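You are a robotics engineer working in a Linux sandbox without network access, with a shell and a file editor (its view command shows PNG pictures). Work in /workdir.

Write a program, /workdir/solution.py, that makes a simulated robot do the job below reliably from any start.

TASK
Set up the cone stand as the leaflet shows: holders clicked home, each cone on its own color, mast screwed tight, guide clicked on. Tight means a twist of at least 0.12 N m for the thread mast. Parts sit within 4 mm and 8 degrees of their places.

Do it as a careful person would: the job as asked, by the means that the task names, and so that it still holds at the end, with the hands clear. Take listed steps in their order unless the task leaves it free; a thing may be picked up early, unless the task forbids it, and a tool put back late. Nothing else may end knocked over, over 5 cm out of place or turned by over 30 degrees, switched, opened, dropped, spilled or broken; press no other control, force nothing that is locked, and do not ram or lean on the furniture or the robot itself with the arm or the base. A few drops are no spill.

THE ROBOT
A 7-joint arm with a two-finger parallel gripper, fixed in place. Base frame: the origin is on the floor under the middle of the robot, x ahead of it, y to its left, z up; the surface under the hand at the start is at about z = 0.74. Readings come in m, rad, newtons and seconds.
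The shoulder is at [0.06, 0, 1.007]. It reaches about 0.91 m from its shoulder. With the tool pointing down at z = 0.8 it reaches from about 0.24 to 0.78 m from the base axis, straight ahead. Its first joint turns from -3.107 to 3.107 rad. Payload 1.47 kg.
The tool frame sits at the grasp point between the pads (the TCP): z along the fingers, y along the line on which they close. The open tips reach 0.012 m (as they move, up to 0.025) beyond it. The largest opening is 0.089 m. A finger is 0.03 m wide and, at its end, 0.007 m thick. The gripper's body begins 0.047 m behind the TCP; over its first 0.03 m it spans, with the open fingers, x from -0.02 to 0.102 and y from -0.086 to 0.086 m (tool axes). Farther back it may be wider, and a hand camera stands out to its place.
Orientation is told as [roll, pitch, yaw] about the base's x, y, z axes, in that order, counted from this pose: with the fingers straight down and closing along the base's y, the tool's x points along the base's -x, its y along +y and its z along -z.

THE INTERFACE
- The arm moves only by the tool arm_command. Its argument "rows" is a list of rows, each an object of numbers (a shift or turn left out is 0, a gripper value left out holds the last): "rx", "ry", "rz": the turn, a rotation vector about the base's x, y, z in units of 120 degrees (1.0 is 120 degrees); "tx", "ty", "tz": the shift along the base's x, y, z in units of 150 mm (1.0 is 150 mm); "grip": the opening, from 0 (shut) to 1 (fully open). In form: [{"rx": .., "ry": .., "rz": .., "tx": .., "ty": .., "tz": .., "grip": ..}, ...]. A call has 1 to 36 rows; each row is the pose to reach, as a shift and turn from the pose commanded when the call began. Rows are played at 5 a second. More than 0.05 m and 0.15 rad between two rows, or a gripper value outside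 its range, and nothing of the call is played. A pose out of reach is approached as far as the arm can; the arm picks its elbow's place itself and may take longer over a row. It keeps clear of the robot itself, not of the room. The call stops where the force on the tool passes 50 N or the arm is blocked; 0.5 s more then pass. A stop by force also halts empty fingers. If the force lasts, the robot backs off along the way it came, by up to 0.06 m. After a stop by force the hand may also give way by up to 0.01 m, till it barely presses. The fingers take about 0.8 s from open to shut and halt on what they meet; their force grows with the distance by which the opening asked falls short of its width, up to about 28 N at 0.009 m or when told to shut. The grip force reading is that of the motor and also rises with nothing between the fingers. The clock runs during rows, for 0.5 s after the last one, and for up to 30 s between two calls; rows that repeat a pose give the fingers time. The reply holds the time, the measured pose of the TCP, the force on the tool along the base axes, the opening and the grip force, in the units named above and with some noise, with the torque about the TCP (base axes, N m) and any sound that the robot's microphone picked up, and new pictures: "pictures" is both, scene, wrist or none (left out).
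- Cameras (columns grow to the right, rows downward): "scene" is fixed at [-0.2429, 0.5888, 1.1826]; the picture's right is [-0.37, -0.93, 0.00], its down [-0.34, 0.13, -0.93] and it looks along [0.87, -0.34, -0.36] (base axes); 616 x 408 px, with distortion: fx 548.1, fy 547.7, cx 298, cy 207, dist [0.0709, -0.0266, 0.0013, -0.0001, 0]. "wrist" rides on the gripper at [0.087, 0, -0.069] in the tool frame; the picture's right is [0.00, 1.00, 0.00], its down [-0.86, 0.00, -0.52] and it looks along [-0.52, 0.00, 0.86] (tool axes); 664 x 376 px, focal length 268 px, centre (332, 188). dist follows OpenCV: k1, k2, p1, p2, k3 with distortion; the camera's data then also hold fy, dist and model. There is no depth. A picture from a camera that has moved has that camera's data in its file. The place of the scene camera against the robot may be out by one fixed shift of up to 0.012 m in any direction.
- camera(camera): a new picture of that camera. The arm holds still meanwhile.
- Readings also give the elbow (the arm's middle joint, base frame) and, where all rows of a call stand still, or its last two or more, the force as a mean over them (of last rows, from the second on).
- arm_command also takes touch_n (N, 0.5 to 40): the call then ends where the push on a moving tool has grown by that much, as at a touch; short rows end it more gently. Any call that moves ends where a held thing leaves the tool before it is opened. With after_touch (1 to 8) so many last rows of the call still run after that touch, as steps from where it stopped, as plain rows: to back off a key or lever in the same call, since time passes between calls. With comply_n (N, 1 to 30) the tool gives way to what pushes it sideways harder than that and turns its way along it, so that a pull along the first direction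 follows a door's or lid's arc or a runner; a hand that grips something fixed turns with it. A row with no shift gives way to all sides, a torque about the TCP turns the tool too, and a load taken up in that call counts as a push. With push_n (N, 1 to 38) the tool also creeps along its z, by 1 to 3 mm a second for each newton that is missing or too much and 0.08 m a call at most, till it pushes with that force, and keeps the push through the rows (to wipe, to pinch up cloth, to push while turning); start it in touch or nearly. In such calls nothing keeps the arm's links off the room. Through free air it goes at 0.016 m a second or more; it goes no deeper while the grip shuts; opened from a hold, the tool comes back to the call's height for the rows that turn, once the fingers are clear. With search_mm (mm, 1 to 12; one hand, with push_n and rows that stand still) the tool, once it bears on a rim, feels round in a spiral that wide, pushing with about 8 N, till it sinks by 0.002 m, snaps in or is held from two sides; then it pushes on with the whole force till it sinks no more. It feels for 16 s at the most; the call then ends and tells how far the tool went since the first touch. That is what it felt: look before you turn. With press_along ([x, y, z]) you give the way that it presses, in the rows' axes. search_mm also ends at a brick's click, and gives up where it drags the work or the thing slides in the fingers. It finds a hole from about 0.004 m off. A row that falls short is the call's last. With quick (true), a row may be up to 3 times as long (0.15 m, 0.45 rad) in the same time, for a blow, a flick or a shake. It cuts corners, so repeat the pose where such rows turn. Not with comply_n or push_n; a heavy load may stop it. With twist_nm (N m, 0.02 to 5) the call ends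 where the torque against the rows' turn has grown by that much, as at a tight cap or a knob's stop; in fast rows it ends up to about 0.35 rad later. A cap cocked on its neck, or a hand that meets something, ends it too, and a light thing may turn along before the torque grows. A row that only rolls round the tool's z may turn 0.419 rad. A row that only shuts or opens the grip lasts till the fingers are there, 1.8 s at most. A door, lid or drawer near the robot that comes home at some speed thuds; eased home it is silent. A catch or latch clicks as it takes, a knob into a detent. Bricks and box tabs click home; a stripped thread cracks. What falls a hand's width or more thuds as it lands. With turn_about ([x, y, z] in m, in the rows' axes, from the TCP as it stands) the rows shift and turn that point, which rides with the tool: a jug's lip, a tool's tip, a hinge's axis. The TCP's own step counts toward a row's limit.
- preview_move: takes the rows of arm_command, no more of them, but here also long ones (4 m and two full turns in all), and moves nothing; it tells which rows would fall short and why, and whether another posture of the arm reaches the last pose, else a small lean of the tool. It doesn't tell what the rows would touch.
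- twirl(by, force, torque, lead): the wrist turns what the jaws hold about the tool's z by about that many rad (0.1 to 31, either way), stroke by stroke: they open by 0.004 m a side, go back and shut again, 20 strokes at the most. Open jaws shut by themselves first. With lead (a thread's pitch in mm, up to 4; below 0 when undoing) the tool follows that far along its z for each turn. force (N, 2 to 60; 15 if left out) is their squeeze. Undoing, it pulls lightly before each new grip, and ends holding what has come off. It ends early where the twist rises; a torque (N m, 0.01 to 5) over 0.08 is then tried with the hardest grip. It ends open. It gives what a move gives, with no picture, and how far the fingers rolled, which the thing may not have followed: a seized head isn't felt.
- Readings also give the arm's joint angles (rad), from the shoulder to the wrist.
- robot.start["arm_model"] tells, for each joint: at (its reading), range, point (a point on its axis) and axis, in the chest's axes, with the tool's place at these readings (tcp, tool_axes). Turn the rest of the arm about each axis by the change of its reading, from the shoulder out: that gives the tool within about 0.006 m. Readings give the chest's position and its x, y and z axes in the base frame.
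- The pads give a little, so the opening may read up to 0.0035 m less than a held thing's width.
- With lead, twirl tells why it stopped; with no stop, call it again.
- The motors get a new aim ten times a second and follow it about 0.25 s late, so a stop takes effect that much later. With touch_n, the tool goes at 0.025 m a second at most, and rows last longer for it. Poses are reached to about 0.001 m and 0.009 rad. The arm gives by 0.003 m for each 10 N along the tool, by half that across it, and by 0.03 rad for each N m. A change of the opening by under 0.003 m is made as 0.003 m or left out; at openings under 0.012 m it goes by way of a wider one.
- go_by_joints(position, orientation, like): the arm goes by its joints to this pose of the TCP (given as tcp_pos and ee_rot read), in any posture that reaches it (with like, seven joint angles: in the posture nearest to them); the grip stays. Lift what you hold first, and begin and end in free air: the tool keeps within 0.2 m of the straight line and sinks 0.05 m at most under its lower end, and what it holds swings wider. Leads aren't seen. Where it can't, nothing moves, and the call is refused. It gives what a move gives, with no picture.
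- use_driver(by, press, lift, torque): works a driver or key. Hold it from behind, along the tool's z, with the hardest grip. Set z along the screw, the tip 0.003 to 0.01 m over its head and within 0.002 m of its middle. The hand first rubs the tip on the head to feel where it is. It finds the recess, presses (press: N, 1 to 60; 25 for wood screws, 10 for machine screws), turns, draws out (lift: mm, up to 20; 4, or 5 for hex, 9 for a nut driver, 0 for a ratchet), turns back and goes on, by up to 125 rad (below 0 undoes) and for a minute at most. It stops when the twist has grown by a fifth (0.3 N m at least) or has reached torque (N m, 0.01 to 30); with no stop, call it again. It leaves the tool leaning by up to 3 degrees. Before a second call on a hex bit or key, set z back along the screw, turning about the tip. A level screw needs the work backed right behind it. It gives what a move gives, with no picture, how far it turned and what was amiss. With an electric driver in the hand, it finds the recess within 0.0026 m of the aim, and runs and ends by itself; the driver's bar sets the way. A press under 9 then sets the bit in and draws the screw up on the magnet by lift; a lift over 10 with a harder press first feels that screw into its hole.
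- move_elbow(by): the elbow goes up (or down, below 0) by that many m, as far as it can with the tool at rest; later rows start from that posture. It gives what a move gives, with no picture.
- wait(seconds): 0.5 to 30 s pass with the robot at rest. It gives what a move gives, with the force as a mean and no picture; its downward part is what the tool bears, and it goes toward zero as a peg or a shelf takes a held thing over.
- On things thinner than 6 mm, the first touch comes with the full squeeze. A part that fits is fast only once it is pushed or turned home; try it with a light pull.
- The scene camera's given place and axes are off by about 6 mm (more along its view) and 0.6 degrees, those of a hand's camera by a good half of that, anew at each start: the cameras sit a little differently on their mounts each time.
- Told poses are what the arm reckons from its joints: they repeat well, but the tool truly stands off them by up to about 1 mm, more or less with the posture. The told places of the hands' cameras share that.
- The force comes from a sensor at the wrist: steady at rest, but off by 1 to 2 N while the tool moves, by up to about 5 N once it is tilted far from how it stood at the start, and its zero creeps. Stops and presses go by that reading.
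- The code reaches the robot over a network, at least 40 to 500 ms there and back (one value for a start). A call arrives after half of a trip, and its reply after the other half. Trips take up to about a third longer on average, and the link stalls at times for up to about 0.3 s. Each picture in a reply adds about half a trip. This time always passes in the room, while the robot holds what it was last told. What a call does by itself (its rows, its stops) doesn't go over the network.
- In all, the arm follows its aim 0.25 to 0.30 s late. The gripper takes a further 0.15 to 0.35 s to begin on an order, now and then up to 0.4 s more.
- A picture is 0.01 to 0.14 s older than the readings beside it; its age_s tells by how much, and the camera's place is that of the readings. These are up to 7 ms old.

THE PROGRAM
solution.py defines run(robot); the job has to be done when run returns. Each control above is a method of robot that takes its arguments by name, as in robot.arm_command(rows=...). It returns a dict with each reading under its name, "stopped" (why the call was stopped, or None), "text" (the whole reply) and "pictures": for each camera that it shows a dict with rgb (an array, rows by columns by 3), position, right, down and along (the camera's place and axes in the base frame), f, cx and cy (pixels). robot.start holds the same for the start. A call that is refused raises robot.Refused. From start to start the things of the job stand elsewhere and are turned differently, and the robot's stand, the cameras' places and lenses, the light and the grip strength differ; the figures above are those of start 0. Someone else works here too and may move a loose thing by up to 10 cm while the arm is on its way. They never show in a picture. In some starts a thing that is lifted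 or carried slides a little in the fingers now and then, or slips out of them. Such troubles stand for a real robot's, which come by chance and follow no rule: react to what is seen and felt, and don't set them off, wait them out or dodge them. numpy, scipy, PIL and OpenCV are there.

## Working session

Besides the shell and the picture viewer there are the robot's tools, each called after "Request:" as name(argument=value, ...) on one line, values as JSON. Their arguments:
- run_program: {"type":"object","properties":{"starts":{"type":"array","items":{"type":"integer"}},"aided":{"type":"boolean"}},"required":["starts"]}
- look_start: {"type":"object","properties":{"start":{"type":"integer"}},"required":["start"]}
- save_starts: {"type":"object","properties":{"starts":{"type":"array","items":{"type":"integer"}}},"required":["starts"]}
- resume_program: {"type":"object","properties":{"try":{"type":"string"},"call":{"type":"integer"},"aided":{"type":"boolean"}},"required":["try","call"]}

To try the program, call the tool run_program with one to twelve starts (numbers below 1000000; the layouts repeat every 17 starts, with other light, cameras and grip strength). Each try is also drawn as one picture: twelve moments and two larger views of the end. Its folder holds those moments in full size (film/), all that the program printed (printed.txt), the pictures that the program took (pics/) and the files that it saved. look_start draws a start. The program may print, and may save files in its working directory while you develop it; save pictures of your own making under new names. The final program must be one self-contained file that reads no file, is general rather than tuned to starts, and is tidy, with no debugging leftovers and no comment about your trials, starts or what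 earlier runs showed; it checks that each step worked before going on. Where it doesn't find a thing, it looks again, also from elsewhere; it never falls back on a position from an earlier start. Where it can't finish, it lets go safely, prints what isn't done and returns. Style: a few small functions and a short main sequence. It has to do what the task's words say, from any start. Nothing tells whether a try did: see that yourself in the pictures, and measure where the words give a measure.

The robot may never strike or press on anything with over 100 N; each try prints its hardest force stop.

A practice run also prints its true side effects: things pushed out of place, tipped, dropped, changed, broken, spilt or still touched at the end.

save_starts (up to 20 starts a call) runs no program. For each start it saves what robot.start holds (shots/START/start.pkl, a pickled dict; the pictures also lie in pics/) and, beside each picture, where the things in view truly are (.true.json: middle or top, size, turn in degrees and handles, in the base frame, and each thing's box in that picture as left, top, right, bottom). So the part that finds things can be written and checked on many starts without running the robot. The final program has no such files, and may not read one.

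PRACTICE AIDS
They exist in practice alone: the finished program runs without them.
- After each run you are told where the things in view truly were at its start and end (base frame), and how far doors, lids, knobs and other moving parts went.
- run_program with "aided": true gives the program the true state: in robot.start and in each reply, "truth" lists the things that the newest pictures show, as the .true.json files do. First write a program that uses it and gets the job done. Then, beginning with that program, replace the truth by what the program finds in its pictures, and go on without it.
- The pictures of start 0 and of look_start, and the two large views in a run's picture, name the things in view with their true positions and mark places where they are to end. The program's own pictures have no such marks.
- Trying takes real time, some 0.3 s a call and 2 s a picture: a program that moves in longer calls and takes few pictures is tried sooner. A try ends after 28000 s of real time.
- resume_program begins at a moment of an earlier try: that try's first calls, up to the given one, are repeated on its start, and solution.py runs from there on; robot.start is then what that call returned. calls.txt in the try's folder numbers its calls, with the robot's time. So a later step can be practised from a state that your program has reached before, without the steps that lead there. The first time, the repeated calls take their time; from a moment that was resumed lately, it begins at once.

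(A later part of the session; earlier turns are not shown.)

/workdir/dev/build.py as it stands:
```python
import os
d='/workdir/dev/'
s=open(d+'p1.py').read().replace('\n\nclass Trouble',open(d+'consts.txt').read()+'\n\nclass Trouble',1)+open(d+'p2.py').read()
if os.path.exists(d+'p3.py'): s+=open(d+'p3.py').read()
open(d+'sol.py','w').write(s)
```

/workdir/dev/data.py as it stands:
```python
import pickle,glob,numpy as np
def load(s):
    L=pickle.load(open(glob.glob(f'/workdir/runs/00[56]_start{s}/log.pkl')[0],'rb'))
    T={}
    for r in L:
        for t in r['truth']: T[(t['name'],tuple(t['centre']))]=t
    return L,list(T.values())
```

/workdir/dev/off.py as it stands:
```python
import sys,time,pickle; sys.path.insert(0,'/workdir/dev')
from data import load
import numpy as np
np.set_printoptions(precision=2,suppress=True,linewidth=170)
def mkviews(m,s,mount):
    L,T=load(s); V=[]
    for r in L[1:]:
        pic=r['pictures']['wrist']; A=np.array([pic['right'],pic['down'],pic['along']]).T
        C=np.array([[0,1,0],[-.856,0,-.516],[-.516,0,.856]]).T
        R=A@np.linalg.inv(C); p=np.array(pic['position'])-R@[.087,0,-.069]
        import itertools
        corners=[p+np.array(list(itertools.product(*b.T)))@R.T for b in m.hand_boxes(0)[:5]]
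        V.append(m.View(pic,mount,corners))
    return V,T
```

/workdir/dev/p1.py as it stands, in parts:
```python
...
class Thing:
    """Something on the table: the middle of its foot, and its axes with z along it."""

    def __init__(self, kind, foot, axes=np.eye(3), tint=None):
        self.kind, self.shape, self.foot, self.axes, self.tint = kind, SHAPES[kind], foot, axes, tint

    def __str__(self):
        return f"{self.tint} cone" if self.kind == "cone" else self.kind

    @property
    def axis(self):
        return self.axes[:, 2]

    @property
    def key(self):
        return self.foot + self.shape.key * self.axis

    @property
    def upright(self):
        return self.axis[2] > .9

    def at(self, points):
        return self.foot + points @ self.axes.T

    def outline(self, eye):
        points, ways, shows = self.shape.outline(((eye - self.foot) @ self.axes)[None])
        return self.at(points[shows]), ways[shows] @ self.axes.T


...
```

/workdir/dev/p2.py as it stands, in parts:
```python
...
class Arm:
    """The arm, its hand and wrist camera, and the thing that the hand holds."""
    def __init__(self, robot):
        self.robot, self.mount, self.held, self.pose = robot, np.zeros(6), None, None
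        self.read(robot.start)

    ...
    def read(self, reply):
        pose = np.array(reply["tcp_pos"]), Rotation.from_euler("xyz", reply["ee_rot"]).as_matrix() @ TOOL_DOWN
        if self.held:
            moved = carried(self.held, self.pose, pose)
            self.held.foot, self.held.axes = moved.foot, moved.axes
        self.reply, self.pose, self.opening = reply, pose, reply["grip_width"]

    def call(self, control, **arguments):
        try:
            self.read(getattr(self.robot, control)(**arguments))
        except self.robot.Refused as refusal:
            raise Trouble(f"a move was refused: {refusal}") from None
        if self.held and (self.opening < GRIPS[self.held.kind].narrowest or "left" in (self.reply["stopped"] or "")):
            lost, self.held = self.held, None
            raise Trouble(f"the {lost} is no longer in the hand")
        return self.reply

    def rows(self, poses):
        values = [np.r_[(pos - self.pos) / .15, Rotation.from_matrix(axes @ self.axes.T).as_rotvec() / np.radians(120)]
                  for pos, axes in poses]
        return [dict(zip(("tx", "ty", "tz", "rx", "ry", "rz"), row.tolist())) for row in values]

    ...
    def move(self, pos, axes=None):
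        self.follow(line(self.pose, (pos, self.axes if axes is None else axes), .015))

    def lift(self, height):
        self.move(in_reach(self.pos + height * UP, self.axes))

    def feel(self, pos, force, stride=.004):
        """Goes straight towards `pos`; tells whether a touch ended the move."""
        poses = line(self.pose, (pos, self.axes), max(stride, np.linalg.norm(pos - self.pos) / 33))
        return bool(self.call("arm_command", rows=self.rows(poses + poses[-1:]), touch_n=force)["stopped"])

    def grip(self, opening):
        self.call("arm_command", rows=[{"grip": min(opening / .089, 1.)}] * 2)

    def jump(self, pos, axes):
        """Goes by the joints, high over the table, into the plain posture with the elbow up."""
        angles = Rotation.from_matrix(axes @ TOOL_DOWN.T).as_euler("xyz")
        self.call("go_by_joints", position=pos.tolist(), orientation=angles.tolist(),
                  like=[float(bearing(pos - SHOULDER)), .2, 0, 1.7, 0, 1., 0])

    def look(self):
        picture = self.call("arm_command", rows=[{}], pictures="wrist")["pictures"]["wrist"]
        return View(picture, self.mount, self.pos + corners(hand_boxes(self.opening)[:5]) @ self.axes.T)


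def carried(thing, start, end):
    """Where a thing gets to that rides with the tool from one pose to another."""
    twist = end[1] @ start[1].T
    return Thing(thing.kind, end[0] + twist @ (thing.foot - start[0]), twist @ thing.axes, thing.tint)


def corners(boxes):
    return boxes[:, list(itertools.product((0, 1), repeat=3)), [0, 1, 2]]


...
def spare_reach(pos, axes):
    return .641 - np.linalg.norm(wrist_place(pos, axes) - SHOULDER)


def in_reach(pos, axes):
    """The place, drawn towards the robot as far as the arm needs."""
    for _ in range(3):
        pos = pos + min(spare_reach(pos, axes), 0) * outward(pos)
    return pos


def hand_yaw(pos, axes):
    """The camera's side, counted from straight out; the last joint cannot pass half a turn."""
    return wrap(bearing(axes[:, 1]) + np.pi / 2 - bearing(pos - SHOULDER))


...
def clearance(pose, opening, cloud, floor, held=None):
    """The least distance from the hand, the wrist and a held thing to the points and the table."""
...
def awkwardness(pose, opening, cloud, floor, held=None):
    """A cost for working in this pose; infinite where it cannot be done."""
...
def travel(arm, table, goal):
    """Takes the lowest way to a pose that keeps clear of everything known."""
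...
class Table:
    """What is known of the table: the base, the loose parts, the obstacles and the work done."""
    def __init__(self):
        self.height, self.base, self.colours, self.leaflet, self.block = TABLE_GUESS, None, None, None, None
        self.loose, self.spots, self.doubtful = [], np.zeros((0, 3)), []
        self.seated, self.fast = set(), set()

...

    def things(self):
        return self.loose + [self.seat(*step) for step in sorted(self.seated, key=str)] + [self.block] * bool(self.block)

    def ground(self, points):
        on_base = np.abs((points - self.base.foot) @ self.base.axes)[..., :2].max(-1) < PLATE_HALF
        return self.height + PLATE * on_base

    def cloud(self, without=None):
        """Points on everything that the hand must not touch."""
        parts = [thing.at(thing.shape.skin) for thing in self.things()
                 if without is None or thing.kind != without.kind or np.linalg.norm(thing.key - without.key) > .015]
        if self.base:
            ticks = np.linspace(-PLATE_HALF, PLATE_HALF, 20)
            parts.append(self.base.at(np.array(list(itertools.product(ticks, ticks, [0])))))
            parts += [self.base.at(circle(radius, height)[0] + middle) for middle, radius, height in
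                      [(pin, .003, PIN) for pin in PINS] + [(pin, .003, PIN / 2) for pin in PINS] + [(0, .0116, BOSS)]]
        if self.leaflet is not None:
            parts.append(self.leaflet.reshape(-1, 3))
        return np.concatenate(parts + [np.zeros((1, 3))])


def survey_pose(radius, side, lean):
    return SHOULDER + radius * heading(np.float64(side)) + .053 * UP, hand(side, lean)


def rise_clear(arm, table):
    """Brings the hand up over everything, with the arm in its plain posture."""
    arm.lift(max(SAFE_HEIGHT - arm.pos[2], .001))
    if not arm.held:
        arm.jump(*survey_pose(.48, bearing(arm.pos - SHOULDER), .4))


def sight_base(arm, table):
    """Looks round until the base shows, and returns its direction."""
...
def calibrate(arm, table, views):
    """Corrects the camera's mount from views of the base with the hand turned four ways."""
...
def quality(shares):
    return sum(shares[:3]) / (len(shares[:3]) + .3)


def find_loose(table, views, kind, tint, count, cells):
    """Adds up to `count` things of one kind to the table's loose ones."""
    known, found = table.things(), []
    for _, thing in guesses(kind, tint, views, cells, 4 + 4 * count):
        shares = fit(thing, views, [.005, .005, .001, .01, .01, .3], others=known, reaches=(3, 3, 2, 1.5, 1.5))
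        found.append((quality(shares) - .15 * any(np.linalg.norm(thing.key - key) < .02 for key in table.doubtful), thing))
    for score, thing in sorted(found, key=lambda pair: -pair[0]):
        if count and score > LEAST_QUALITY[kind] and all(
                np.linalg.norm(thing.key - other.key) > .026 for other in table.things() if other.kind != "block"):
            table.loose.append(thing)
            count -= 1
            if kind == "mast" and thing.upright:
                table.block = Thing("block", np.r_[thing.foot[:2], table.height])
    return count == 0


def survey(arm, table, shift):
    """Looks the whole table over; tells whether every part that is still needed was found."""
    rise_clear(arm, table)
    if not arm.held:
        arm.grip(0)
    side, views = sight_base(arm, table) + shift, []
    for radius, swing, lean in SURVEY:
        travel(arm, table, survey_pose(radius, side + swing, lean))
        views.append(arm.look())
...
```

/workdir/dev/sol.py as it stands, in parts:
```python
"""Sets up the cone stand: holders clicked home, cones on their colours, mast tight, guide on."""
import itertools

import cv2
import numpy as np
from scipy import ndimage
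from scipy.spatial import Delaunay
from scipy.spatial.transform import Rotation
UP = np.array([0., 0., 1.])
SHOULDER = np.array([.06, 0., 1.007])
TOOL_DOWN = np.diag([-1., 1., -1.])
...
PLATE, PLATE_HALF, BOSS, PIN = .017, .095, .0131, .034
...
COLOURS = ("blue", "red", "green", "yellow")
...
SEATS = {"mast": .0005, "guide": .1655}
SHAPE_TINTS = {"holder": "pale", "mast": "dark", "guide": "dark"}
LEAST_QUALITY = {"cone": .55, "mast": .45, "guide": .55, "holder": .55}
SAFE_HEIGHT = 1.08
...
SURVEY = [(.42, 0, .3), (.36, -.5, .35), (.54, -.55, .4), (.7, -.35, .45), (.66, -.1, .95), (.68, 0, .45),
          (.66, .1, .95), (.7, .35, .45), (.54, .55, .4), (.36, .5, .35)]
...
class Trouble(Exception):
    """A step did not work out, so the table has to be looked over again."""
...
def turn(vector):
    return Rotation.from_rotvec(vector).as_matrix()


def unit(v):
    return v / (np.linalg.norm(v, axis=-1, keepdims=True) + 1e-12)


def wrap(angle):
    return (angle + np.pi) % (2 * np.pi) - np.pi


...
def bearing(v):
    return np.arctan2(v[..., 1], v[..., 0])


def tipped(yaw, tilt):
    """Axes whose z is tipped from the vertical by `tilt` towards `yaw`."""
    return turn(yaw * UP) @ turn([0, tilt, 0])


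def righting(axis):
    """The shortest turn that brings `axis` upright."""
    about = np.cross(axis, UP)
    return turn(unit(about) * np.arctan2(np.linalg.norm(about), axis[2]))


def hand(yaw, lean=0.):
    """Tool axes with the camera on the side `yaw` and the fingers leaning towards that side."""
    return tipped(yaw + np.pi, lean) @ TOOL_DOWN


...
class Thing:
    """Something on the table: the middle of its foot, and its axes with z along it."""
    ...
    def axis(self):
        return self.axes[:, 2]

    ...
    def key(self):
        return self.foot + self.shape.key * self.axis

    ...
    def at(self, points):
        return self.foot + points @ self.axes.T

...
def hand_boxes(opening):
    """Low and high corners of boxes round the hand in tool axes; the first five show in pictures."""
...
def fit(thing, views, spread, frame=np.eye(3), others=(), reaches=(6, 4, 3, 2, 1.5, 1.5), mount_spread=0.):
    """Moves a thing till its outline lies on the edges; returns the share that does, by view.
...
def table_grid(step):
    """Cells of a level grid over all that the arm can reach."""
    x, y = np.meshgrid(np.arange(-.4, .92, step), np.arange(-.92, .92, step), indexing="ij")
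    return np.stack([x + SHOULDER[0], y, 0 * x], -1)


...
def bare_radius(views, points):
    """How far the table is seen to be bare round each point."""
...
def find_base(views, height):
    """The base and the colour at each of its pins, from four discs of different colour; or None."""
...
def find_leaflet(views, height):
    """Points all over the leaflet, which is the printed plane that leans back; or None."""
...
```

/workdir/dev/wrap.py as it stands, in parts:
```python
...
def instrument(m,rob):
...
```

View /workdir/dev/t.png

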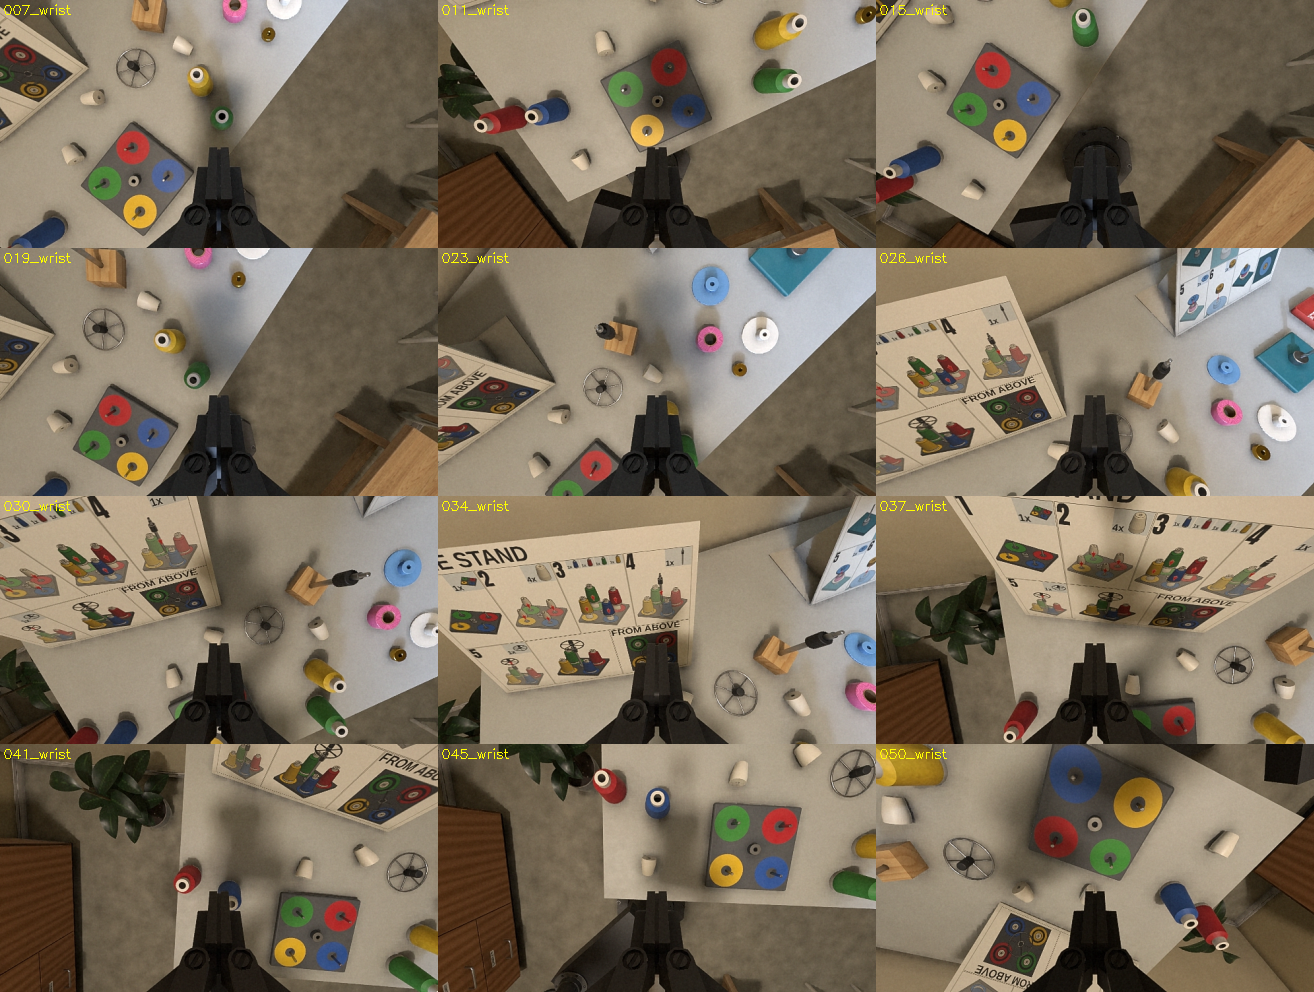

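```bash
cd /workdir/dev; python3 - <<'E'
s=open('p2.py').read()
a=s.index('def survey(arm')
s=s[:a]+'''def sits(table, views, kind, colour=None):
    """Whether the pictures show that part in its place on the base."""
    seat, part = table.seat(kind, colour), table.seat(kind, colour)
    shares = fit(part, views, [.001, .001, .004, .02, .02, 0], others=table.things(but=seat), reaches=(4, 3, 2, 1.5, 1.5))
    return quality(shares) > LEAST_QUALITY[kind] and np.linalg.norm(part.foot - seat.foot) < .009


def review(table, views):
    """Brings the known parts up to date and drops those that are no longer there."""
    for step in STEPS:
        if step[0] != "holder" or ("cone", step[1]) not in table.seated:
            if sits(table, views, *step):
                table.seated.add(step)
            else:
                table.seated.discard(step)
                table.fast.discard(step)
    table.loose = [thing for thing in table.loose if quality(
        fit(thing, views, ON_TABLE, others=table.things(), reaches=(4, 3, 2, 1.5, 1.5))) > LEAST_QUALITY[thing.kind] + .1]


def survey(arm, table, shift):
    """Looks the whole table over and finds the base, the parts, the leaflet and the bare spots."""
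    rise_clear(arm)
    arm.grip(0)
    side, views = sight_base(arm, table) + shift, []
    for radius, swing, lean in SURVEY:
        travel(arm, table, survey_pose(radius, side + swing, lean))
        views.append(arm.look())
    base, colours = find_base(views, table.height + PLATE)
    if base is None:
        raise Trouble("the base was not found")
    table.base, table.colours = base, colours
    if not arm.mount.any():
        views += calibrate(arm, table, views)
    base.foot[2] = table.height + PLATE
    fit(base, views, [.005, .005, 0, 0, 0, .1], others=table.things())
    if table.leaflet is None:
        table.leaflet = find_leaflet(views, table.height)
    review(table, views)
    cells = table_grid(.004).reshape(-1, 3)
    cells = cells[np.abs(np.linalg.norm((cells - SHOULDER)[:, :2], axis=1) - .54) < .34]
    cells[:, 2] = table.ground(cells)
    if table.leaflet is not None:
        cells = cells[~within(cells, table.leaflet.reshape(-1, 3))]
    bare = bare_radius(views, cells)
    for kind, tint in [("cone", colour) for colour in COLOURS] + list(SHAPE_TINTS.items()):
        count = (4 if kind == "holder" else 1) - sum((thing.kind, thing.tint) == (kind, tint) for thing in table.things())
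        if count > 0:
            find_loose(table, views, kind, tint, count, cells[bare < .025])
    table.known_ground = np.concatenate([table.known_ground, table.cloud()[table.cloud()[:, 2] < table.height + .02]])
    roomy = (bare > .028) & within(cells, table.known_ground) & (np.round(cells[:, :2] / .004) % 4 == 0).all(1)
    table.spots = list(zip(cells[roomy], bare[roomy]))
'''
s=s.replace('''def rise_clear(arm, table):
    """Brings the hand up over everything, with the arm in its plain posture."""
    arm.lift(max(SAFE_HEIGHT - arm.pos[2], .001))
    if not arm.held:
        arm.jump(*survey_pose(.48, bearing(arm.pos - SHOULDER), .4))
''','''def rise_clear(arm):
    """Brings the empty hand up over everything, with the arm in its plain posture."""
    arm.lift(max(SAFE_HEIGHT - arm.pos[2], .001))
    arm.jump(*survey_pose(.48, bearing(arm.pos - SHOULDER), .55))


def within(points, others):
    """Which points lie inside the outline of the others, seen from above."""
    hull = cv2.convexHull(others[:, :2].astype("f4"))[:, 0]
    return Delaunay(hull).find_simplex(points[:, :2]) >= 0
''')
s=s.replace('''        self.loose, self.spots, self.doubtful = [], np.zeros((0, 3)), []
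''','''        self.loose, self.spots, self.doubtful, self.known_ground = [], [], [], np.zeros((0, 3))
''')
s=s.replace('''    def things(self):
        return self.loose + [self.seat(*step) for step in sorted(self.seated, key=str)] + [self.block] * bool(self.block)
''','''    def things(self, but=None):
        things = self.loose + [self.seat(*step) for step in STEPS if step in self.seated] + [self.block] * bool(self.block)
        return [thing for thing in things if not but or thing.kind != but.kind or np.linalg.norm(thing.key - but.key) > .015]
''')
s=s.replace('''    def cloud(self, without=None):''','''    def cloud(self, but=None):''')
s=s.replace('''        parts = [thing.at(thing.shape.skin) for thing in self.things()
                 if without is None or thing.kind != without.kind or np.linalg.norm(thing.key - without.key) > .015]
''','''        parts = [thing.at(thing.shape.skin) for thing in self.things(but)]
''')
s=s.replace("return np.concatenate(parts + [np.zeros((1, 3))])","return np.concatenate(parts + [SHOULDER[None]])")
s=s.replace("shares = fit(thing, views, [.005, .005, .001, .01, .01, .3], others","shares = fit(thing, views, ON_TABLE, others")
s=s.replace("    return count == 0\n","")
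s=s.replace("self.opening < GRIPS[self.held.kind].narrowest or","self.opening < .004 or")
s=s.replace("self.robot, self.mount, self.held, self.pose = robot, np.zeros(6), None, None","self.robot, self.mount, self.held, self.taken_at = robot, np.zeros(6), None, None")
s=s.replace("""        return bool(self.call("arm_command", rows=self.rows(poses + poses[-1:]), touch_n=force)["stopped"])""","""        return bool(self.call("arm_command", rows=self.rows(poses + poses[-1:]), touch_n=force)["stopped"])

    def press(self, **options):
        \"\"\"Pushes straight down with a firm force; tells whether a click was heard.\"\"\"
        reply = self.call("arm_command", rows=[{}] * 8, push_n=PRESS_FORCE, press_along=[0, 0, -1], **options)
        return any(word in str(reply.get("heard")) for word in ("snap", "click"))""")
open('p2.py','w').write(s)
c=open('consts.txt').read()
c=c.replace('SHAPE_TINTS = {"holder": "pale", "mast": "dark", "guide": "dark"}','SHAPE_TINTS = {"mast": "dark", "guide": "dark", "holder": "pale"}')
c+='''STEPS = [(kind, colour) for kind in ("holder", "cone") for colour in COLOURS] + [("mast", None), ("guide", None)]
ON_TABLE = .005, .005, .001, .01, .01, .3
IN_HAND = .004, .0007, .004, .015, .08, .015
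PRESS_FORCE, MAST_TORQUE = 37, .2
# Height of the pads' middle on the part, its width there, the opening to come with, the least
# height of the fingertips over the ground, and the hand's leans in degrees to choose from.
Grip = collections.namedtuple("Grip", "height width opening floor leans")
GRIPS = {"holder": Grip(.016, .032, .054, .003, (0, 12)), "cone": Grip(.058, .048, .074, .003, (0, 12, 24)),
         "mast": Grip(.133, .0215, .046, .003, (0, 12, 24, 32)), "guide": Grip(.021, .017, .04, .007, (0, 10, 18))}
# Height over its seat at which a part's foot meets what it goes onto.
ENTRY = {"holder": PIN, "cone": .04, "mast": BOSS, "guide": .014}
'''
open('consts.txt','w').write(c)
p=open('p1.py').read().replace('import itertools\n','import collections\nimport itertools\n').replace('from scipy import ndimage\n','')
open('p1.py','w').write(p)
E
cat > p3.py <<'E'


# ---------------------------------------------------------------- taking and putting down

def grasp(table, thing, yaw, lean):
    """The tool's pose for taking a thing; for a lying one the yaw counts from its length."""
    grip = GRIPS[thing.kind]
    axes = hand(yaw + (bearing(thing.axis) if abs(thing.axis[2]) < .5 else 0), lean)
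    pos = thing.foot + grip.height * thing.axis - .012 * axes[:, 2]
    lowest = pos[2] + (corners(hand_boxes(grip.width)[:2]) @ axes[2]).min()
    return pos + max(table.ground(thing.key) + grip.floor - lowest, 0) * UP, axes


def grasp_cost(table, thing, option, cloud):
    pos, axes = grasp(table, thing, *option)
    if spare_reach(pos + .05 * UP, axes) < 0:
        return np.inf
    return awkwardness((pos, axes), GRIPS[thing.kind].opening, cloud, table.height)


def placing(thing, pose, foot, spin=0.):
    """The tool's pose that holds the thing upright with its foot there."""
    twist = turn(spin * UP) @ righting(thing.axis)
    return foot + twist @ (pose[0] - thing.foot), twist @ pose[1]


def best_placing(table, thing, pose, seat):
    """The cost and the spin of the handiest way to hold the thing over its seat."""
    cloud, costs = table.cloud(thing), []
    for spin in AROUND:
        pos, axes = placing(thing, pose, seat.foot + .004 * UP, spin)
        if spare_reach(pos + (ENTRY[thing.kind] + .02) * UP, axes) >= 0:
            near = cloud[cloud[:, 2] > table.height + PLATE + .002] if thing.kind == "holder" else cloud
            costs.append((awkwardness((pos, axes), GRIPS[thing.kind].width + .016, near, table.height), spin))
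    return min(costs, default=(np.inf, 0.))


def plan_grasp(table, thing, seat):
    """The cost, yaw and lean of the best grasp from which the thing can go straight to its seat."""
    cloud, plans = table.cloud(thing), []
    yaws, leans = (AROUND, GRIPS[thing.kind].leans) if thing.upright else ([0.], (-20, -10, 0))
    for lean in np.radians(leans):
        cost, yaw = min((grasp_cost(table, thing, (yaw, lean), cloud), yaw) for yaw in yaws)
        if cost < np.inf:
            cost += best_placing(table, thing, grasp(table, thing, yaw, lean), seat)[0] + 3 * lean
        plans.append((cost, yaw, lean))
    return min(plans)


def plan_tipping(table, thing, cloud):
    """The cost, yaw and lean of the best grasp for tipping the thing onto another face."""
    yaws = [0.] if abs(thing.axis[2]) < .5 else AROUND
    return min((grasp_cost(table, thing, (yaw, lean), cloud) + extra, yaw, lean)
               for yaw in yaws for lean, extra in ((-.35, 0), (-.23, 1)))


def spot_it(arm, table, thing):
    """Measures a thing anew from close by."""
    view = arm.look()
    shares = fit(thing, [view], ON_TABLE, others=table.things(thing), reaches=(10, 7, 5, 3, 2, 1.5, 1.5))
    if quality(shares) < LEAST_QUALITY[thing.kind] - .1:
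        if thing in table.loose:
            table.loose.remove(thing)
            table.doubtful.append(thing.key)
        raise Trouble(f"the {thing} is not where it was")


def reach_for(arm, table, thing, option):
    """Brings the open fingers round a thing, checking its place on the way."""
    if max(abs(arm.reply["joint angles"][2]), abs(arm.reply["joint angles"][4]) / 2) > .9:
        rise_clear(arm)
    arm.grip(GRIPS[thing.kind].opening)
    pos, axes = grasp(table, thing, *option)
    travel(arm, table, (in_reach(pos + .075 * UP, axes), axes))
    spot_it(arm, table, thing)
    pos, axes = grasp(table, thing, *option)
    arm.move(in_reach(pos + .06 * UP, axes), axes)
    if arm.feel(pos, 5) and arm.pos[2] > pos[2] + .003:
        raise Trouble(f"the hand touched something on its way to the {thing}")


def take(arm, table, thing, option):
    reach_for(arm, table, thing, option)
    arm.grip(0)
    if not -.005 < arm.opening - GRIPS[thing.kind].width < .008:
        raise Trouble(f"the fingers did not close on the {thing}")
    across = arm.axes[:, 1]
    table.spots += [(np.r_[thing.key[:2], table.height], .036)] * bool(table.ground(thing.key) == table.height and thing.kind != "mast")
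    thing.foot = thing.foot + ((arm.pos - thing.key) @ across) * across
    arm.held, arm.taken_at = thing, arm.pose
    arm.lift(.05)


def measure_held(arm, view):
    """Finds how the held thing sits in the fingers."""
    thing, tries = arm.held, []
    for slide, swing in SLIDES:
        twist = turn(swing * arm.axes[:, 1])
        trial = Thing(thing.kind, arm.pos + twist @ (thing.foot - arm.pos) - slide * UP, twist @ thing.axes, thing.tint)
        tries.append((quality(fit(trial, [view], IN_HAND, arm.axes, reaches=(9, 6, 4, 3, 2, 1.5, 1.5))), trial))
        if tries[-1][0] > .62:
            break
    score, best = max(tries, key=lambda pair: pair[0])
    if score < .3:
        raise Trouble(f"the {thing} cannot be made out in the hand")
    thing.foot, thing.axes = best.foot, best.axes


def let_go(arm):
    """Opens the fingers and draws the hand up and back."""
    arm.held = None
    arm.grip(arm.opening + .017)
    arm.move(in_reach(arm.pos + .07 * unit(UP - arm.axes[:, 2]), arm.axes))


def resting(thing, ground):
    """The thing as it will settle on its lowest point when it is let go."""
    tilt, height = min(thing.shape.rests, key=lambda rest: abs(np.cos(np.radians(rest[0])) - thing.axis[2]))
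    way = bearing(thing.axis)
    axes = tipped(way, np.radians(tilt))
    twist = axes @ tipped(way, np.arccos(np.clip(thing.axis[2], -1, 1))).T
    skin = thing.at(thing.shape.skin)
    lowest = skin[skin[:, 2].argmin()]
    return Thing(thing.kind, np.r_[(lowest + twist @ (thing.foot - lowest))[:2], ground + height], axes, thing.tint)


def height_over(ground, pose, thing):
    """How far the lowest point of the fingers and the held thing is over the ground."""
    tips = pose[0] + corners(hand_boxes(GRIPS[thing.kind].width)[:2]).reshape(-1, 3) @ pose[1].T
    return min(tips[:, 2].min(), thing.at(thing.shape.skin)[:, 2].min()) - ground


def plan_setting_down(table, thing, pose, lean):
    """The cost and the pose for setting the thing down on a bare spot, handy for the next grasp."""
    cloud, plans = table.cloud(thing), [(np.inf, None)]
    for yaw in AROUND:
        level = np.zeros(3), hand(yaw, lean)
        held = carried(thing, pose, level)
        rest = resting(held, 0.)
        size = np.linalg.norm((rest.at(rest.shape.skin) - rest.key)[:, :2], axis=1).max()
        offset = np.r_[-rest.key[:2], -height_over(0., level, held)]
        for spot, room in table.spots:
            goal = spot + offset, level[1]
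            if room < size + .008 or abs(hand_yaw(*goal)) > (1.7 if lean > .6 else 2.6):
                continue
            after = Thing(thing.kind, rest.foot + spot - rest.key * (1, 1, 0), rest.axes)
            if spare_reach(spot + .12 * UP, TOOL_DOWN) < .01 or np.linalg.norm(cloud - after.key, axis=1).min() < size + .015:
                continue
            cost = awkwardness(goal, GRIPS[thing.kind].opening, cloud, table.height - .01) + 1.5 * np.linalg.norm(goal[0] - pose[0])
            cost += 60 * max(size + .025 - room, 0)
            if cost < min(plans, key=lambda plan: plan[0])[0]:
                plans.append((cost + (0 if after.upright else plan_tipping(table, after, cloud)[0]), goal))
    return min(plans, key=lambda plan: plan[0])


def turn_over(arm, table, thing):
    """Tips a thing towards standing up or, where the hand cannot get at it so, lays it handier."""
    cloud = table.cloud(thing)
    cost, yaw, lean = plan_tipping(table, thing, cloud)
    end_lean = TIPPING_LEAN
    if cost > 5 and abs(thing.axis[2]) < .5:
        other = min((grasp_cost(table, thing, (yaw, lean), cloud) + 4 + abs(lean), yaw, lean)
                    for yaw in (0, np.pi) for lean in (-.2, 0, .2, .4))
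        if other[0] < cost:
            cost, yaw, lean = other
            end_lean = lean
    if cost == np.inf:
        raise Trouble(f"the hand cannot get at the {thing}")
    take(arm, table, thing, (yaw, lean))
    cost, goal = plan_setting_down(table, thing, arm.pose, end_lean)
    if cost == np.inf:
        raise Trouble(f"there is no free spot for the {thing}")
    travel(arm, table, (goal[0] + .03 * UP, goal[1]))
    measure_held(arm, arm.look())
    arm.move(arm.pos - (height_over(table.height, arm.pose, thing) - .01) * UP)
    arm.feel(arm.pos - .014 * UP, 3, .0015)
    rest = resting(thing, table.height)
    let_go(arm)
    thing.foot, thing.axes = rest.foot, rest.axes


# ---------------------------------------------------------------- the steps

def line_up(arm, table, step, gap, offset=(0, 0, 0)):
    """Holds the part upright `gap` over what it goes onto, going by pictures of both."""
    for _ in range(4):
        view = arm.look()
        measure_held(arm, view)
        shares = fit(table.base, [view], [.003, .003, 0, 0, 0, .03], others=table.things(), reaches=(8, 5, 3, 2, 1.5, 1.5))
        if quality(shares) < .45:
            raise Trouble("the base is not where it was")
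        foot = table.seat(*step).foot + (ENTRY[step[0]] + gap) * UP + offset
        miss = foot - arm.held.foot
        arm.move(*(placing(arm.held, arm.pose, foot) if arm.held.axis[2] < np.cos(.025) else (arm.pos + miss,)))
        if np.linalg.norm(miss[:2]) < TOLERANCE[step[0]] and abs(miss[2]) < .01:
            return


def lower(arm, seat, force):
    """Lowers the held part towards its seat until it touches; returns the height that is left."""
    arm.feel(arm.pos + (seat.foot[2] - .002 - arm.held.foot[2]) * UP, force, .002)
    return arm.held.foot[2] - seat.foot[2]


def insert(arm, table, step):
    """Puts the held part on its seat; tells whether it clicked."""
    kind = step[0]
    for offset in PECKS:
        line_up(arm, table, step, .005, offset)
        seat = table.seat(*step)
        left = lower(arm, seat, 3 if kind == "mast" else 4)
        if kind in ("holder", "guide"):
            clicked = arm.press() if left < ENTRY[kind] - .005 else arm.press(search_mm=4)
            if clicked or arm.held.foot[2] - seat.foot[2] < .005:
                return clicked
        elif left < (ENTRY[kind] - .005 if kind == "mast" else .004):
            return False
        arm.lift(seat.foot[2] + ENTRY[kind] + .005 - arm.held.foot[2])
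    raise Trouble(f"the {arm.held} did not go on")


def bring(arm, table, step):
    """Fetches a part and puts it in its place on the base."""
    seat = table.seat(*step)
    parts = [thing for thing in table.loose if (thing.kind, thing.tint) == (seat.kind, seat.tint)]
    if not parts:
        raise Trouble(f"no loose {seat} was found")
    thing = min(parts, key=lambda part: 0 if part.upright else 1 + plan_tipping(table, part, table.cloud(part))[0])
    for _ in range(4):
        if not thing.upright and thing.kind != "mast":
            turn_over(arm, table, thing)
    cost, *option = plan_grasp(table, thing, seat)
    if cost == np.inf:
        raise Trouble(f"the hand cannot get at the {thing}")
    take(arm, table, thing, option)
    spin = best_placing(table, thing, arm.pose, seat)[1]
    pos, axes = placing(thing, arm.pose, seat.foot + (ENTRY[thing.kind] + .025) * UP, spin)
    travel(arm, table, (in_reach(pos, axes), axes))
    if insert(arm, table, step):
        table.fast.add(step)
    table.loose.remove(thing)
    table.seated.add(step)
    let_go(arm)
    if not sits(table, [arm.look()], *step):
        raise Trouble(f"the {thing} does not show in its place")


def click_home(arm, table, step):
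    """Presses a seated part home with the shut fingertips."""
    seat = table.seat(*step)
    top = seat.foot + (seat.shape.heights[-1] + .025) * UP
    cloud = table.cloud(seat)
    axes = min((hand(yaw) for yaw in AROUND), key=lambda axes: awkwardness((top, axes), 0., cloud, table.height))
    arm.grip(0)
    travel(arm, table, (top + .03 * UP, axes))
    arm.feel(top - .003 * UP, 4)
    clicked = arm.press()
    arm.lift(.05)
    if not clicked:
        raise Trouble(f"the {seat} did not click")


def tighten(arm, table):
    """Screws the standing mast down until it stops at the wanted torque."""
    mast = table.seat("mast")
    mast.foot = mast.foot + .004 * UP
    reach_for(arm, table, mast, (bearing(mast.foot - SHOULDER), 0.))
    stops = 0
    for _ in range(7):
        reply = arm.call("twirl", by=25, force=15, torque=MAST_TORQUE, lead=1.25)
        stops = stops + 1 if "torque asked" in reply["text"] else 0
        if stops == 2:
            break
    let_go(arm)
    if stops < 2:
        raise Trouble("the mast did not get tight")


def assemble(arm, table):
    for step in STEPS:
        if step not in table.seated:
            bring(arm, table, step)
        if step not in table.fast:
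            if step[0] == "mast":
                tighten(arm, table)
            elif step[0] != "cone":
                click_home(arm, table, step)
            table.fast.add(step)


def free_hand(arm, table):
    """Puts a held part back where it was taken, and opens the fingers."""
    if arm.held:
        try:
            arm.lift(.04)
            pos, axes = arm.taken_at
            travel(arm, table, (in_reach(pos + .05 * UP, axes), axes))
            arm.feel(pos - .002 * UP, 3)
        except Trouble:
            if arm.held:
                arm.feel(arm.pos - height_over(table.height, arm.pose, arm.held) * UP, 3)
    if arm.opening > .004:
        let_go(arm)


def run(robot):
    arm, table = Arm(robot), Table()
    for attempt in range(12):
        try:
            if attempt:
                free_hand(arm, table)
            survey(arm, table, (0, .15, -.15, .3, -.3)[attempt % 5])
            assemble(arm, table)
            rise_clear(arm)
            print("The cone stand is set up.")
            return
        except Trouble as trouble:
            print(f"Looking again: {trouble}.")
    print("Not done:", [step for step in STEPS if step not in table.fast])
E
cat >> consts.txt <<'E'
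TOLERANCE = {"holder": .001, "cone": .003, "mast": .0004, "guide": .0006}
AROUND = np.radians(np.arange(0, 360, 15))
TIPPING_LEAN = np.radians(60)
SLIDES = sorted(itertools.product((0, .006, -.005, .012), (0, .15, -.15)), key=lambda way: abs(way[0]) + abs(way[1]) / 20)
PECKS = [(0, 0, 0), (0, 0, 0)] + [(radius * np.cos(way), radius * np.sin(way), 0)
                                  for radius in (.0012, .0024) for way in np.arange(6) * np.pi / 3]
E
python3 build.py; cat > /workdir/solution.py <<'E'
import os,sys; os.environ['OMP_NUM_THREADS']=os.environ['OPENBLAS_NUM_THREADS']='1'
sys.path.insert(0,'/workdir/dev')
import sol,wrap
def run(robot):
    r=wrap.Rec(robot); wrap.instrument(sol,r)
    p=sol.print; n=[0]
    def pr(*a):
        p(*a); n[0]+=1
        if n[0]>=int(open('/workdir/dev/maxtrouble').read()): raise KeyboardInterrupt
    sol.print=pr
    try: sol.run(r)
    except KeyboardInterrupt: pass
    r.log('cpu',wrap.time.process_time())
E
echo 2 > maxtrouble
cat > plan_test.py <<'E'
# offline: plan feasibility on true layouts
from off import *
import sol as m
from sol import *
M=pickle.load(open('mounts.pkl','rb'))
def table_of(s):
    V,T=mkviews(m,s,M[s][-6:].copy()); tb=Table()
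    tb.base,tb.colours=find_base(V[:6],.757); fit(tb.base,V,[.005,.005,.001,0,0,.1])
    for t in T:
        c=np.array(t['centre']); n=t['name']; y=np.radians(t['yaw'])
        if n=='cone holder': A=tipped(y,np.radians(100)); tb.loose.append(Thing('holder',c-.02*A[:,2],A,'pale'))
        if 'serger' in n: tb.loose.append(Thing('cone',np.r_[c[:2],.74],tint=n.split()[0]))
        if n=='thread mast': tb.loose.append(Thing('mast',np.r_[c[:2],.746],tint='dark')); tb.block=Thing('block',np.r_[c[:2],.74])
        if n=='thread guide': tb.loose.append(Thing('guide',np.r_[c[:2],.74],tint='dark'))
    l=min([t for t in T if t['name']=='leaflet'],key=lambda t:np.linalg.norm(t['centre']-tb.base.foot)); R=turn([0,0,np.radians(l['yaw'])])
    tb.leaflet=np.r_[l['centre'][:2],.74]+(np.linspace(-.218,.218,25)[:,None,None]*[1,0,0]+np.linspace(0,.27,19)[:,None]*[0,.577,1]+[0,-.099,0])@R.T
    cells=table_grid(.016).reshape(-1,3)+.74*UP; bare=bare_radius(V,cells); cl=tb.cloud()
    roomy=(bare>.028)&within(cells,cl[cl[:,2]<.76]); tb.spots=list(zip(cells[roomy],bare[roomy]))
    return tb
for s in map(int,sys.argv[1:]):
    tb=table_of(s); out=[]; t0=time.time()
    for step in STEPS:
        seat=tb.seat(*step); parts=[t for t in tb.loose if (t.kind,t.tint)==(seat.kind,seat.tint)]
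        th=min(parts,key=lambda p:0 if p.upright else 1+plan_tipping(tb,p,tb.cloud(p))[0]); txt=step[0][0]+':'
        for k in range(3):
            if th.upright: break
            cloud=tb.cloud(th); cost,yaw,lean=plan_tipping(tb,th,cloud); e=TIPPING_LEAN
            if cost>5:
                o=min((grasp_cost(tb,th,(y,l),cloud)+4+abs(l),y,l) for y in (0,np.pi) for l in (-.2,0,.2,.4))
                if o[0]<cost: cost,yaw,lean=o; e=lean
            pose=grasp(tb,th,yaw,lean); tb.spots.append((np.r_[th.key[:2],.74],.036))
            c2,goal=plan_setting_down(tb,th,pose,e); txt+='%s%.1f/%.1f '%('T' if e>1 else 'MOVE',cost,c2)
            if goal is None: break
            r=resting(carried(th,pose,goal),.74); th.foot,th.axes=r.foot,r.axes
        c,y,l=plan_grasp(tb,th,seat); out.append(txt+'%.1f'%c+('L%d'%np.degrees(l) if l else '')); tb.loose.remove(th); tb.seated.add(step)
    print(s,len(tb.spots),' | '.join(out),'%.0fs'%(time.time()-t0))
E
export OMP_NUM_THREADS=1; (python3 plan_test.py 0 1 2 3 4 5 6 7 8 > o1.txt &  python3 plan_test.py 9 10 11 12 13 14 15 16 > o2.txt; wait); cat o1.txt o2.txt
```

```text
0 189 h:T0.4/0.1 0.6 | h:Tinf/0.1 0.0 | h:MOVE4.0/0.7 T0.3/0.0 0.0 | h:MOVE4.6/0.8 T0.5/0.0 0.7L12 | c:1.3L24 | c:0.0 | c:0.0 | c:0.8L12 | m:0.0 | g:0.5 7s
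1 168 h:T0.4/0.4 0.0 | h:T0.7/0.2 0.0 | h:MOVE4.0/0.5 T0.1/0.2 0.0 | h:MOVE4.4/0.6 T0.2/0.1 0.0 | c:0.0 | c:0.0 | c:0.0 | c:0.0 | m:0.6L12 | g:0.8L10 7s
2 292 h:T0.4/0.3 0.0 | h:T1.3/0.8 0.0 | h:MOVE4.4/0.7 T0.3/0.0 0.0 | h:MOVE4.0/0.9 T0.2/0.1 0.1 | c:0.0 | c:0.0 | c:0.0 | c:0.0 | m:0.0 | g:0.3 15s
3 304 h:T0.0/0.1 0.4 | h:T1.4/0.2 0.6 | h:T1.8/0.5 0.1 | h:MOVE4.2/0.7 T0.3/0.1 0.0 | c:0.0 | c:0.0 | c:0.0 | c:0.0 | m:1.7L32 | g:0.4 14s
4 206 h:T0.0/0.3 0.0 | h:T0.5/0.4 0.6L12 | h:T1.0/0.3 0.0 | h:Tinf/0.1 0.0 | c:0.0 | c:0.0 | c:0.0 | c:0.0 | m:0.1 | g:0.4 6s
5 173 h:T1.5/0.5 0.3 | h:T3.1/0.4 0.0 | h:MOVE4.2/0.6 T0.1/0.1 0.1 | h:MOVE4.1/0.7 T0.2/0.6 0.0 | c:0.0 | c:0.0 | c:0.0 | c:0.0 | m:0.6L12 | g:0.4 8s
6 266 h:T0.4/0.1 0.0 | h:T0.5/0.3 0.6L12 | h:T1.4/0.2 0.7L12 | h:MOVE4.0/0.9 T0.4/0.2 0.1 | c:0.0 | c:1.3L24 | c:0.1 | c:0.0 | m:1.7L32 | g:0.3 5s
7 261 h:T0.2/0.1 0.0 | h:T1.2/0.3 0.3 | h:T1.4/0.4 0.7L12 | h:MOVE4.0/0.2 T0.0/0.0 0.0 | c:0.0 | c:0.0 | c:0.0 | c:2.4L24 | m:0.0 | g:0.3 8s
8 212 h:T0.7/0.2 0.0 | h:T0.9/0.2 0.0 | h:T2.3/0.2 0.4 | h:MOVE5.2/0.4 T0.0/0.1 0.0 | c:0.0 | c:0.0 | c:0.0 | c:0.0 | m:1.0L12 | g:0.8L10 6s
9 259 h:T0.7/0.4 0.1 | h:T1.4/0.6 0.1 | h:MOVE4.1/0.4 T0.0/0.1 0.0 | h:MOVE4.3/0.2 T0.0/0.0 0.0 | c:0.0 | c:0.0 | c:0.3 | c:0.0 | m:0.6L12 | g:0.3 11s
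10 210 h:T0.3/0.1 0.0 | h:T0.6/0.3 0.3 | h:MOVE4.8/0.3 T0.0/0.0 0.0 | h:Tinf/0.1 0.3 | c:0.0 | c:0.0 | c:1.4L24 | c:0.0 | m:1.7L32 | g:0.6 6s
11 244 h:T0.4/0.2 0.4 | h:T1.8/0.2 0.0 | h:MOVE4.4/0.2 T0.0/0.0 0.0 | h:MOVE4.3/0.3 T0.0/0.5 0.0 | c:0.0 | c:0.0 | c:1.2L12 | c:0.0 | m:0.0 | g:0.3 12s
12 203 h:T3.2/0.1 0.0 | h:MOVE4.0/0.8 T0.3/0.0 0.0 | h:MOVE4.2/0.1 T0.0/0.0 0.0 | h:MOVE4.0/0.4 T0.0/0.0 0.0 | c:0.0 | c:0.0 | c:0.2 | c:0.0 | m:1.7L32 | g:1.2L18 9s
13 334 h:T0.3/0.1 0.6 | h:T0.5/0.1 0.1 | h:MOVE4.3/0.9 T0.3/0.0 0.0 | h:MOVE4.2/0.6 T0.2/0.2 0.0 | c:0.0 | c:0.2 | c:0.0 | c:1.3L24 | m:1.7L32 | g:0.3 10s
14 170 h:T0.0/0.1 0.1 | h:T0.2/0.4 0.0 | h:T3.0/0.4 0.0 | h:T3.0/0.2 0.0 | c:0.0 | c:0.0 | c:0.0 | c:0.6 | m:0.0 | g:0.3 6s
15 211 h:T0.2/0.5 0.0 | h:T0.2/0.5 0.1 | h:MOVE4.0/1.0 T0.3/0.3 0.2 | h:MOVE4.6/0.7 T0.3/0.0 0.0 | c:0.0 | c:0.0 | c:0.0 | c:0.0 | m:0.0 | g:0.3 12s
16 271 h:T0.6/0.1 0.0 | h:T2.6/0.1 0.1 | h:MOVE4.6/0.7 T0.3/0.0 0.0 | h:MOVE4.4/0.4 T0.1/0.5 0.0 | c:0.0 | c:0.0 | c:0.0 | c:0.0 | m:0.7L12 | g:0.3 13s
```

```bash
cd /workdir/dev; sed -n '1,/^for s in map/p' plan_test.py | head -n -1 > tbl.py; cat > t4.py <<'E'
from tbl import *
for s in range(17):
    tb=table_of(s)
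    for th in tb.loose:
        if th.kind!='holder': continue
        cloud=tb.cloud(th); 
        g=lambda y,l,o: clearance(grasp(tb,th,y,l),o,cloud,.74)*1000
        best=max(g(y,l,.054) for y in (0,np.pi) for l in (-.35,-.2,0,.2,.4) if spare_reach(*grasp(tb,th,y,l))>.005 and abs(hand_yaw(*grasp(tb,th,y,l)))<2.85)
        if best<14:
            near=sorted((round(np.linalg.norm((o.key-th.key)[:2]),3),str(o),int(np.degrees(wrap(bearing(o.key-th.key)-bearing(th.axis))))) for o in tb.things(th))[:2]
            print(s,th.key,near,'best %.0f'%best,'o44',np.array([g(y,l,.044) for y in (0,np.pi) for l in (-.35,0,.4)]).round(),'ends',np.array([g(y,l,.06) for y in (np.pi/2,-np.pi/2) for l in (-.2,0,.2)]).round())
E
python3 t4.py
```

```text
0 [0.36 0.3  0.76] [(np.float64(0.06), 'holder', -66), (np.float64(0.086), 'holder', 163)] best 0 o44 [3. 3. 3. 3. 3. 2.] ends [15. 16. 15. 15. 16. 15.]
4 [0.53 0.12 0.76] [(np.float64(0.098), 'yellow cone', 98), (np.float64(0.1), 'green cone', 2)] best 1 o44 [0. 0. 5. 5. 4. 0.] ends [0. 0. 3. 3. 3. 3.]
4 [0.48 0.44 0.76] [(np.float64(0.094), 'holder', -29), (np.float64(0.106), 'red cone', -141)] best 12 o44 [16. 14.  4.  7. 14. 15.] ends [28. 15.  3.  3. 15. 28.]
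5 [0.4  0.1  0.76] [(np.float64(0.079), 'holder', -12), (np.float64(0.182), 'holder', 142)] best 4 o44 [6. 9. 8. 8. 9. 6.] ends [16. 18. 17. 17. 18. 16.]
5 [0.46 0.04 0.76] [(np.float64(0.079), 'holder', 51), (np.float64(0.108), 'green cone', -107)] best 10 o44 [ 8. 12. 10. 10. 12.  8.] ends [5. 5. 4. 0. 0. 5.]
7 [0.62 0.41 0.76] [(np.float64(0.22), 'green cone', -35), (np.float64(0.231), 'block', 0)] best 13 o44 [12. 15.  9.  9. 15. 12.] ends [ 0.  4. 19. 19. 20. 19.]
8 [0.47 0.42 0.76] [(np.float64(0.094), 'red cone', 71), (np.float64(0.099), 'blue cone', -17)] best 13 o44 [ 0.  0. 15. 12.  0.  0.] ends [0. 0. 0. 0. 0. 4.]
10 [0.41 0.49 0.76] [(np.float64(0.076), 'red cone', -91), (np.float64(0.111), 'holder', -28)] best 0 o44 [0. 0. 0. 0. 0. 0.] ends [38. 19.  6.  0.  0. 16.]
12 [0.45 0.38 0.76] [(np.float64(0.114), 'holder', -51), (np.float64(0.137), 'red cone', -138)] best 6 o44 [11. 10.  7.  7. 10. 11.] ends [14. 15. 14. 14. 15. 14.]
14 [0.34 0.16 0.76] [(np.float64(0.103), 'holder', -159), (np.float64(0.2), 'holder', 10)] best 5 o44 [10. 10.  7.  8. 10. 10.] ends [17. 18. 17. 17. 18. 17.]
14 [0.6  0.35 0.76] [(np.float64(0.163), 'guide', -26), (np.float64(0.244), 'block', -57)] best 12 o44 [ 5.  8. 14. 14.  8.  2.] ends [ 0.  0. 14. 22. 24. 17.]
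16 [0.4  0.3  0.76] [(np.float64(0.158), 'holder', -32), (np.float64(0.175), 'holder', -143)] best 12 o44 [13. 14. 12. 12. 14. 13.] ends [29. 31. 30. 30. 31. 29.]
```

```bash
cd /workdir/dev; python3 - <<'E'
s=open('p3.py').read()
a=s.index('def grasp(table'); b=s.index('def placing(')
s=s[:a]+'''def span(thing, axes):
    """How wide a thing is between the fingers."""
    return thing.shape.heights[-1] + .002 if abs(thing.axis @ axes[:, 1]) > .7 else GRIPS[thing.kind].width


def grasp(table, thing, yaw, lean):
    """The tool's pose for taking a thing; for a lying one the yaw counts from its length."""
    grip = GRIPS[thing.kind]
    axes = hand(yaw + (bearing(thing.axis) if thing.lying else 0), lean)
    height = grip.height if span(thing, axes) == grip.width else thing.shape.heights[-1] / 2
    pos = thing.foot + height * thing.axis - .012 * axes[:, 2]
    lowest = pos[2] + (corners(hand_boxes(grip.width)[:2]) @ axes[2]).min()
    return pos + max(table.ground(thing.key) + grip.floor - lowest, 0) * UP, axes


def grasp_cost(table, thing, option, cloud):
    pos, axes = grasp(table, thing, *option)
    if spare_reach(pos + .05 * UP, axes) < 0:
        return np.inf
    return awkwardness((pos, axes), span(thing, axes) + PLAY, cloud, table.height)


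'''+s[b:]
s=s.replace("GRIPS[thing.kind].width + .016, near","GRIPS[thing.kind].width + PLAY, near")
s=s.replace("yaws = [0.] if abs(thing.axis[2]) < .5 else AROUND","yaws = [0.] if thing.lying else AROUND")
s=s.replace('''    arm.grip(GRIPS[thing.kind].opening)
    pos, axes = grasp(table, thing, *option)
''','''    pos, axes = grasp(table, thing, *option)
    arm.grip(span(thing, axes) + PLAY)
''')
s=s.replace("arm.opening - GRIPS[thing.kind].width < .008","arm.opening - span(thing, arm.axes) < .008")
s=s.replace('''    thing.foot = thing.foot + ((arm.pos - thing.key) @ across) * across
''','''    crosswise = thing.axis @ across
    square = unit(crosswise * across if abs(crosswise) > .7 else thing.axis - crosswise * across)
    middle = thing.foot + (thing.shape.heights[-1] / 2 if abs(crosswise) > .7 else GRIPS[thing.kind].height) * thing.axis
    twist = turn(np.cross(thing.axis, square))
    thing.foot, thing.axes = middle + twist @ (thing.foot - middle) + ((arm.pos - middle) @ across) * across, twist @ thing.axes
''')
s=s.replace("arm.grip(arm.opening + .017)","arm.grip(arm.opening + PLAY)")
s=s.replace("awkwardness(goal, GRIPS[thing.kind].opening, cloud","awkwardness(goal, span(thing, pose[1]) + PLAY, cloud")
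s=s.replace('''    if cost > 5 and abs(thing.axis[2]) < .5:
        other = min((grasp_cost(table, thing, (yaw, lean), cloud) + 4 + abs(lean), yaw, lean)
                    for yaw in (0, np.pi) for lean in (-.2, 0, .2, .4))''','''    if cost > 3 and thing.lying:
        yaws = [0, np.pi] + [np.pi / 2, -np.pi / 2] * (thing.kind == "holder")
        other = min((grasp_cost(table, thing, (yaw, lean), cloud) + 3 + abs(lean) + abs(np.sin(yaw)), yaw, lean)
                    for yaw in yaws for lean in (-.35, -.2, 0, .2, .4))''')
open('p3.py','w').write(s)
c=open('consts.txt').read()
a=c.index("# Height of the pads"); b=c.index('# Height over its seat')
c=c[:a]+'''# Height of the pads' middle on the part, its width there, the least height of the fingertips
# over the ground, and the hand's leans in degrees to choose from.
Grip = collections.namedtuple("Grip", "height width floor leans")
GRIPS = {"holder": Grip(.016, .032, .003, (0, 12)), "cone": Grip(.058, .049, .003, (0, 12, 24)),
         "mast": Grip(.133, .0215, .003, (0, 12, 24, 32)), "guide": Grip(.021, .017, .007, (0, 10, 18))}
PLAY = .014
'''+c[b:]
open('consts.txt','w').write(c)
p=open('p1.py').read().replace('''    def at(self, points):''','''    @property
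    def lying(self):
        return abs(self.axis[2]) < .5

    def at(self, points):''')
open('p1.py','w').write(p)
E
python3 build.py; python3 -c "import sol"
```

```text
(no output)
```

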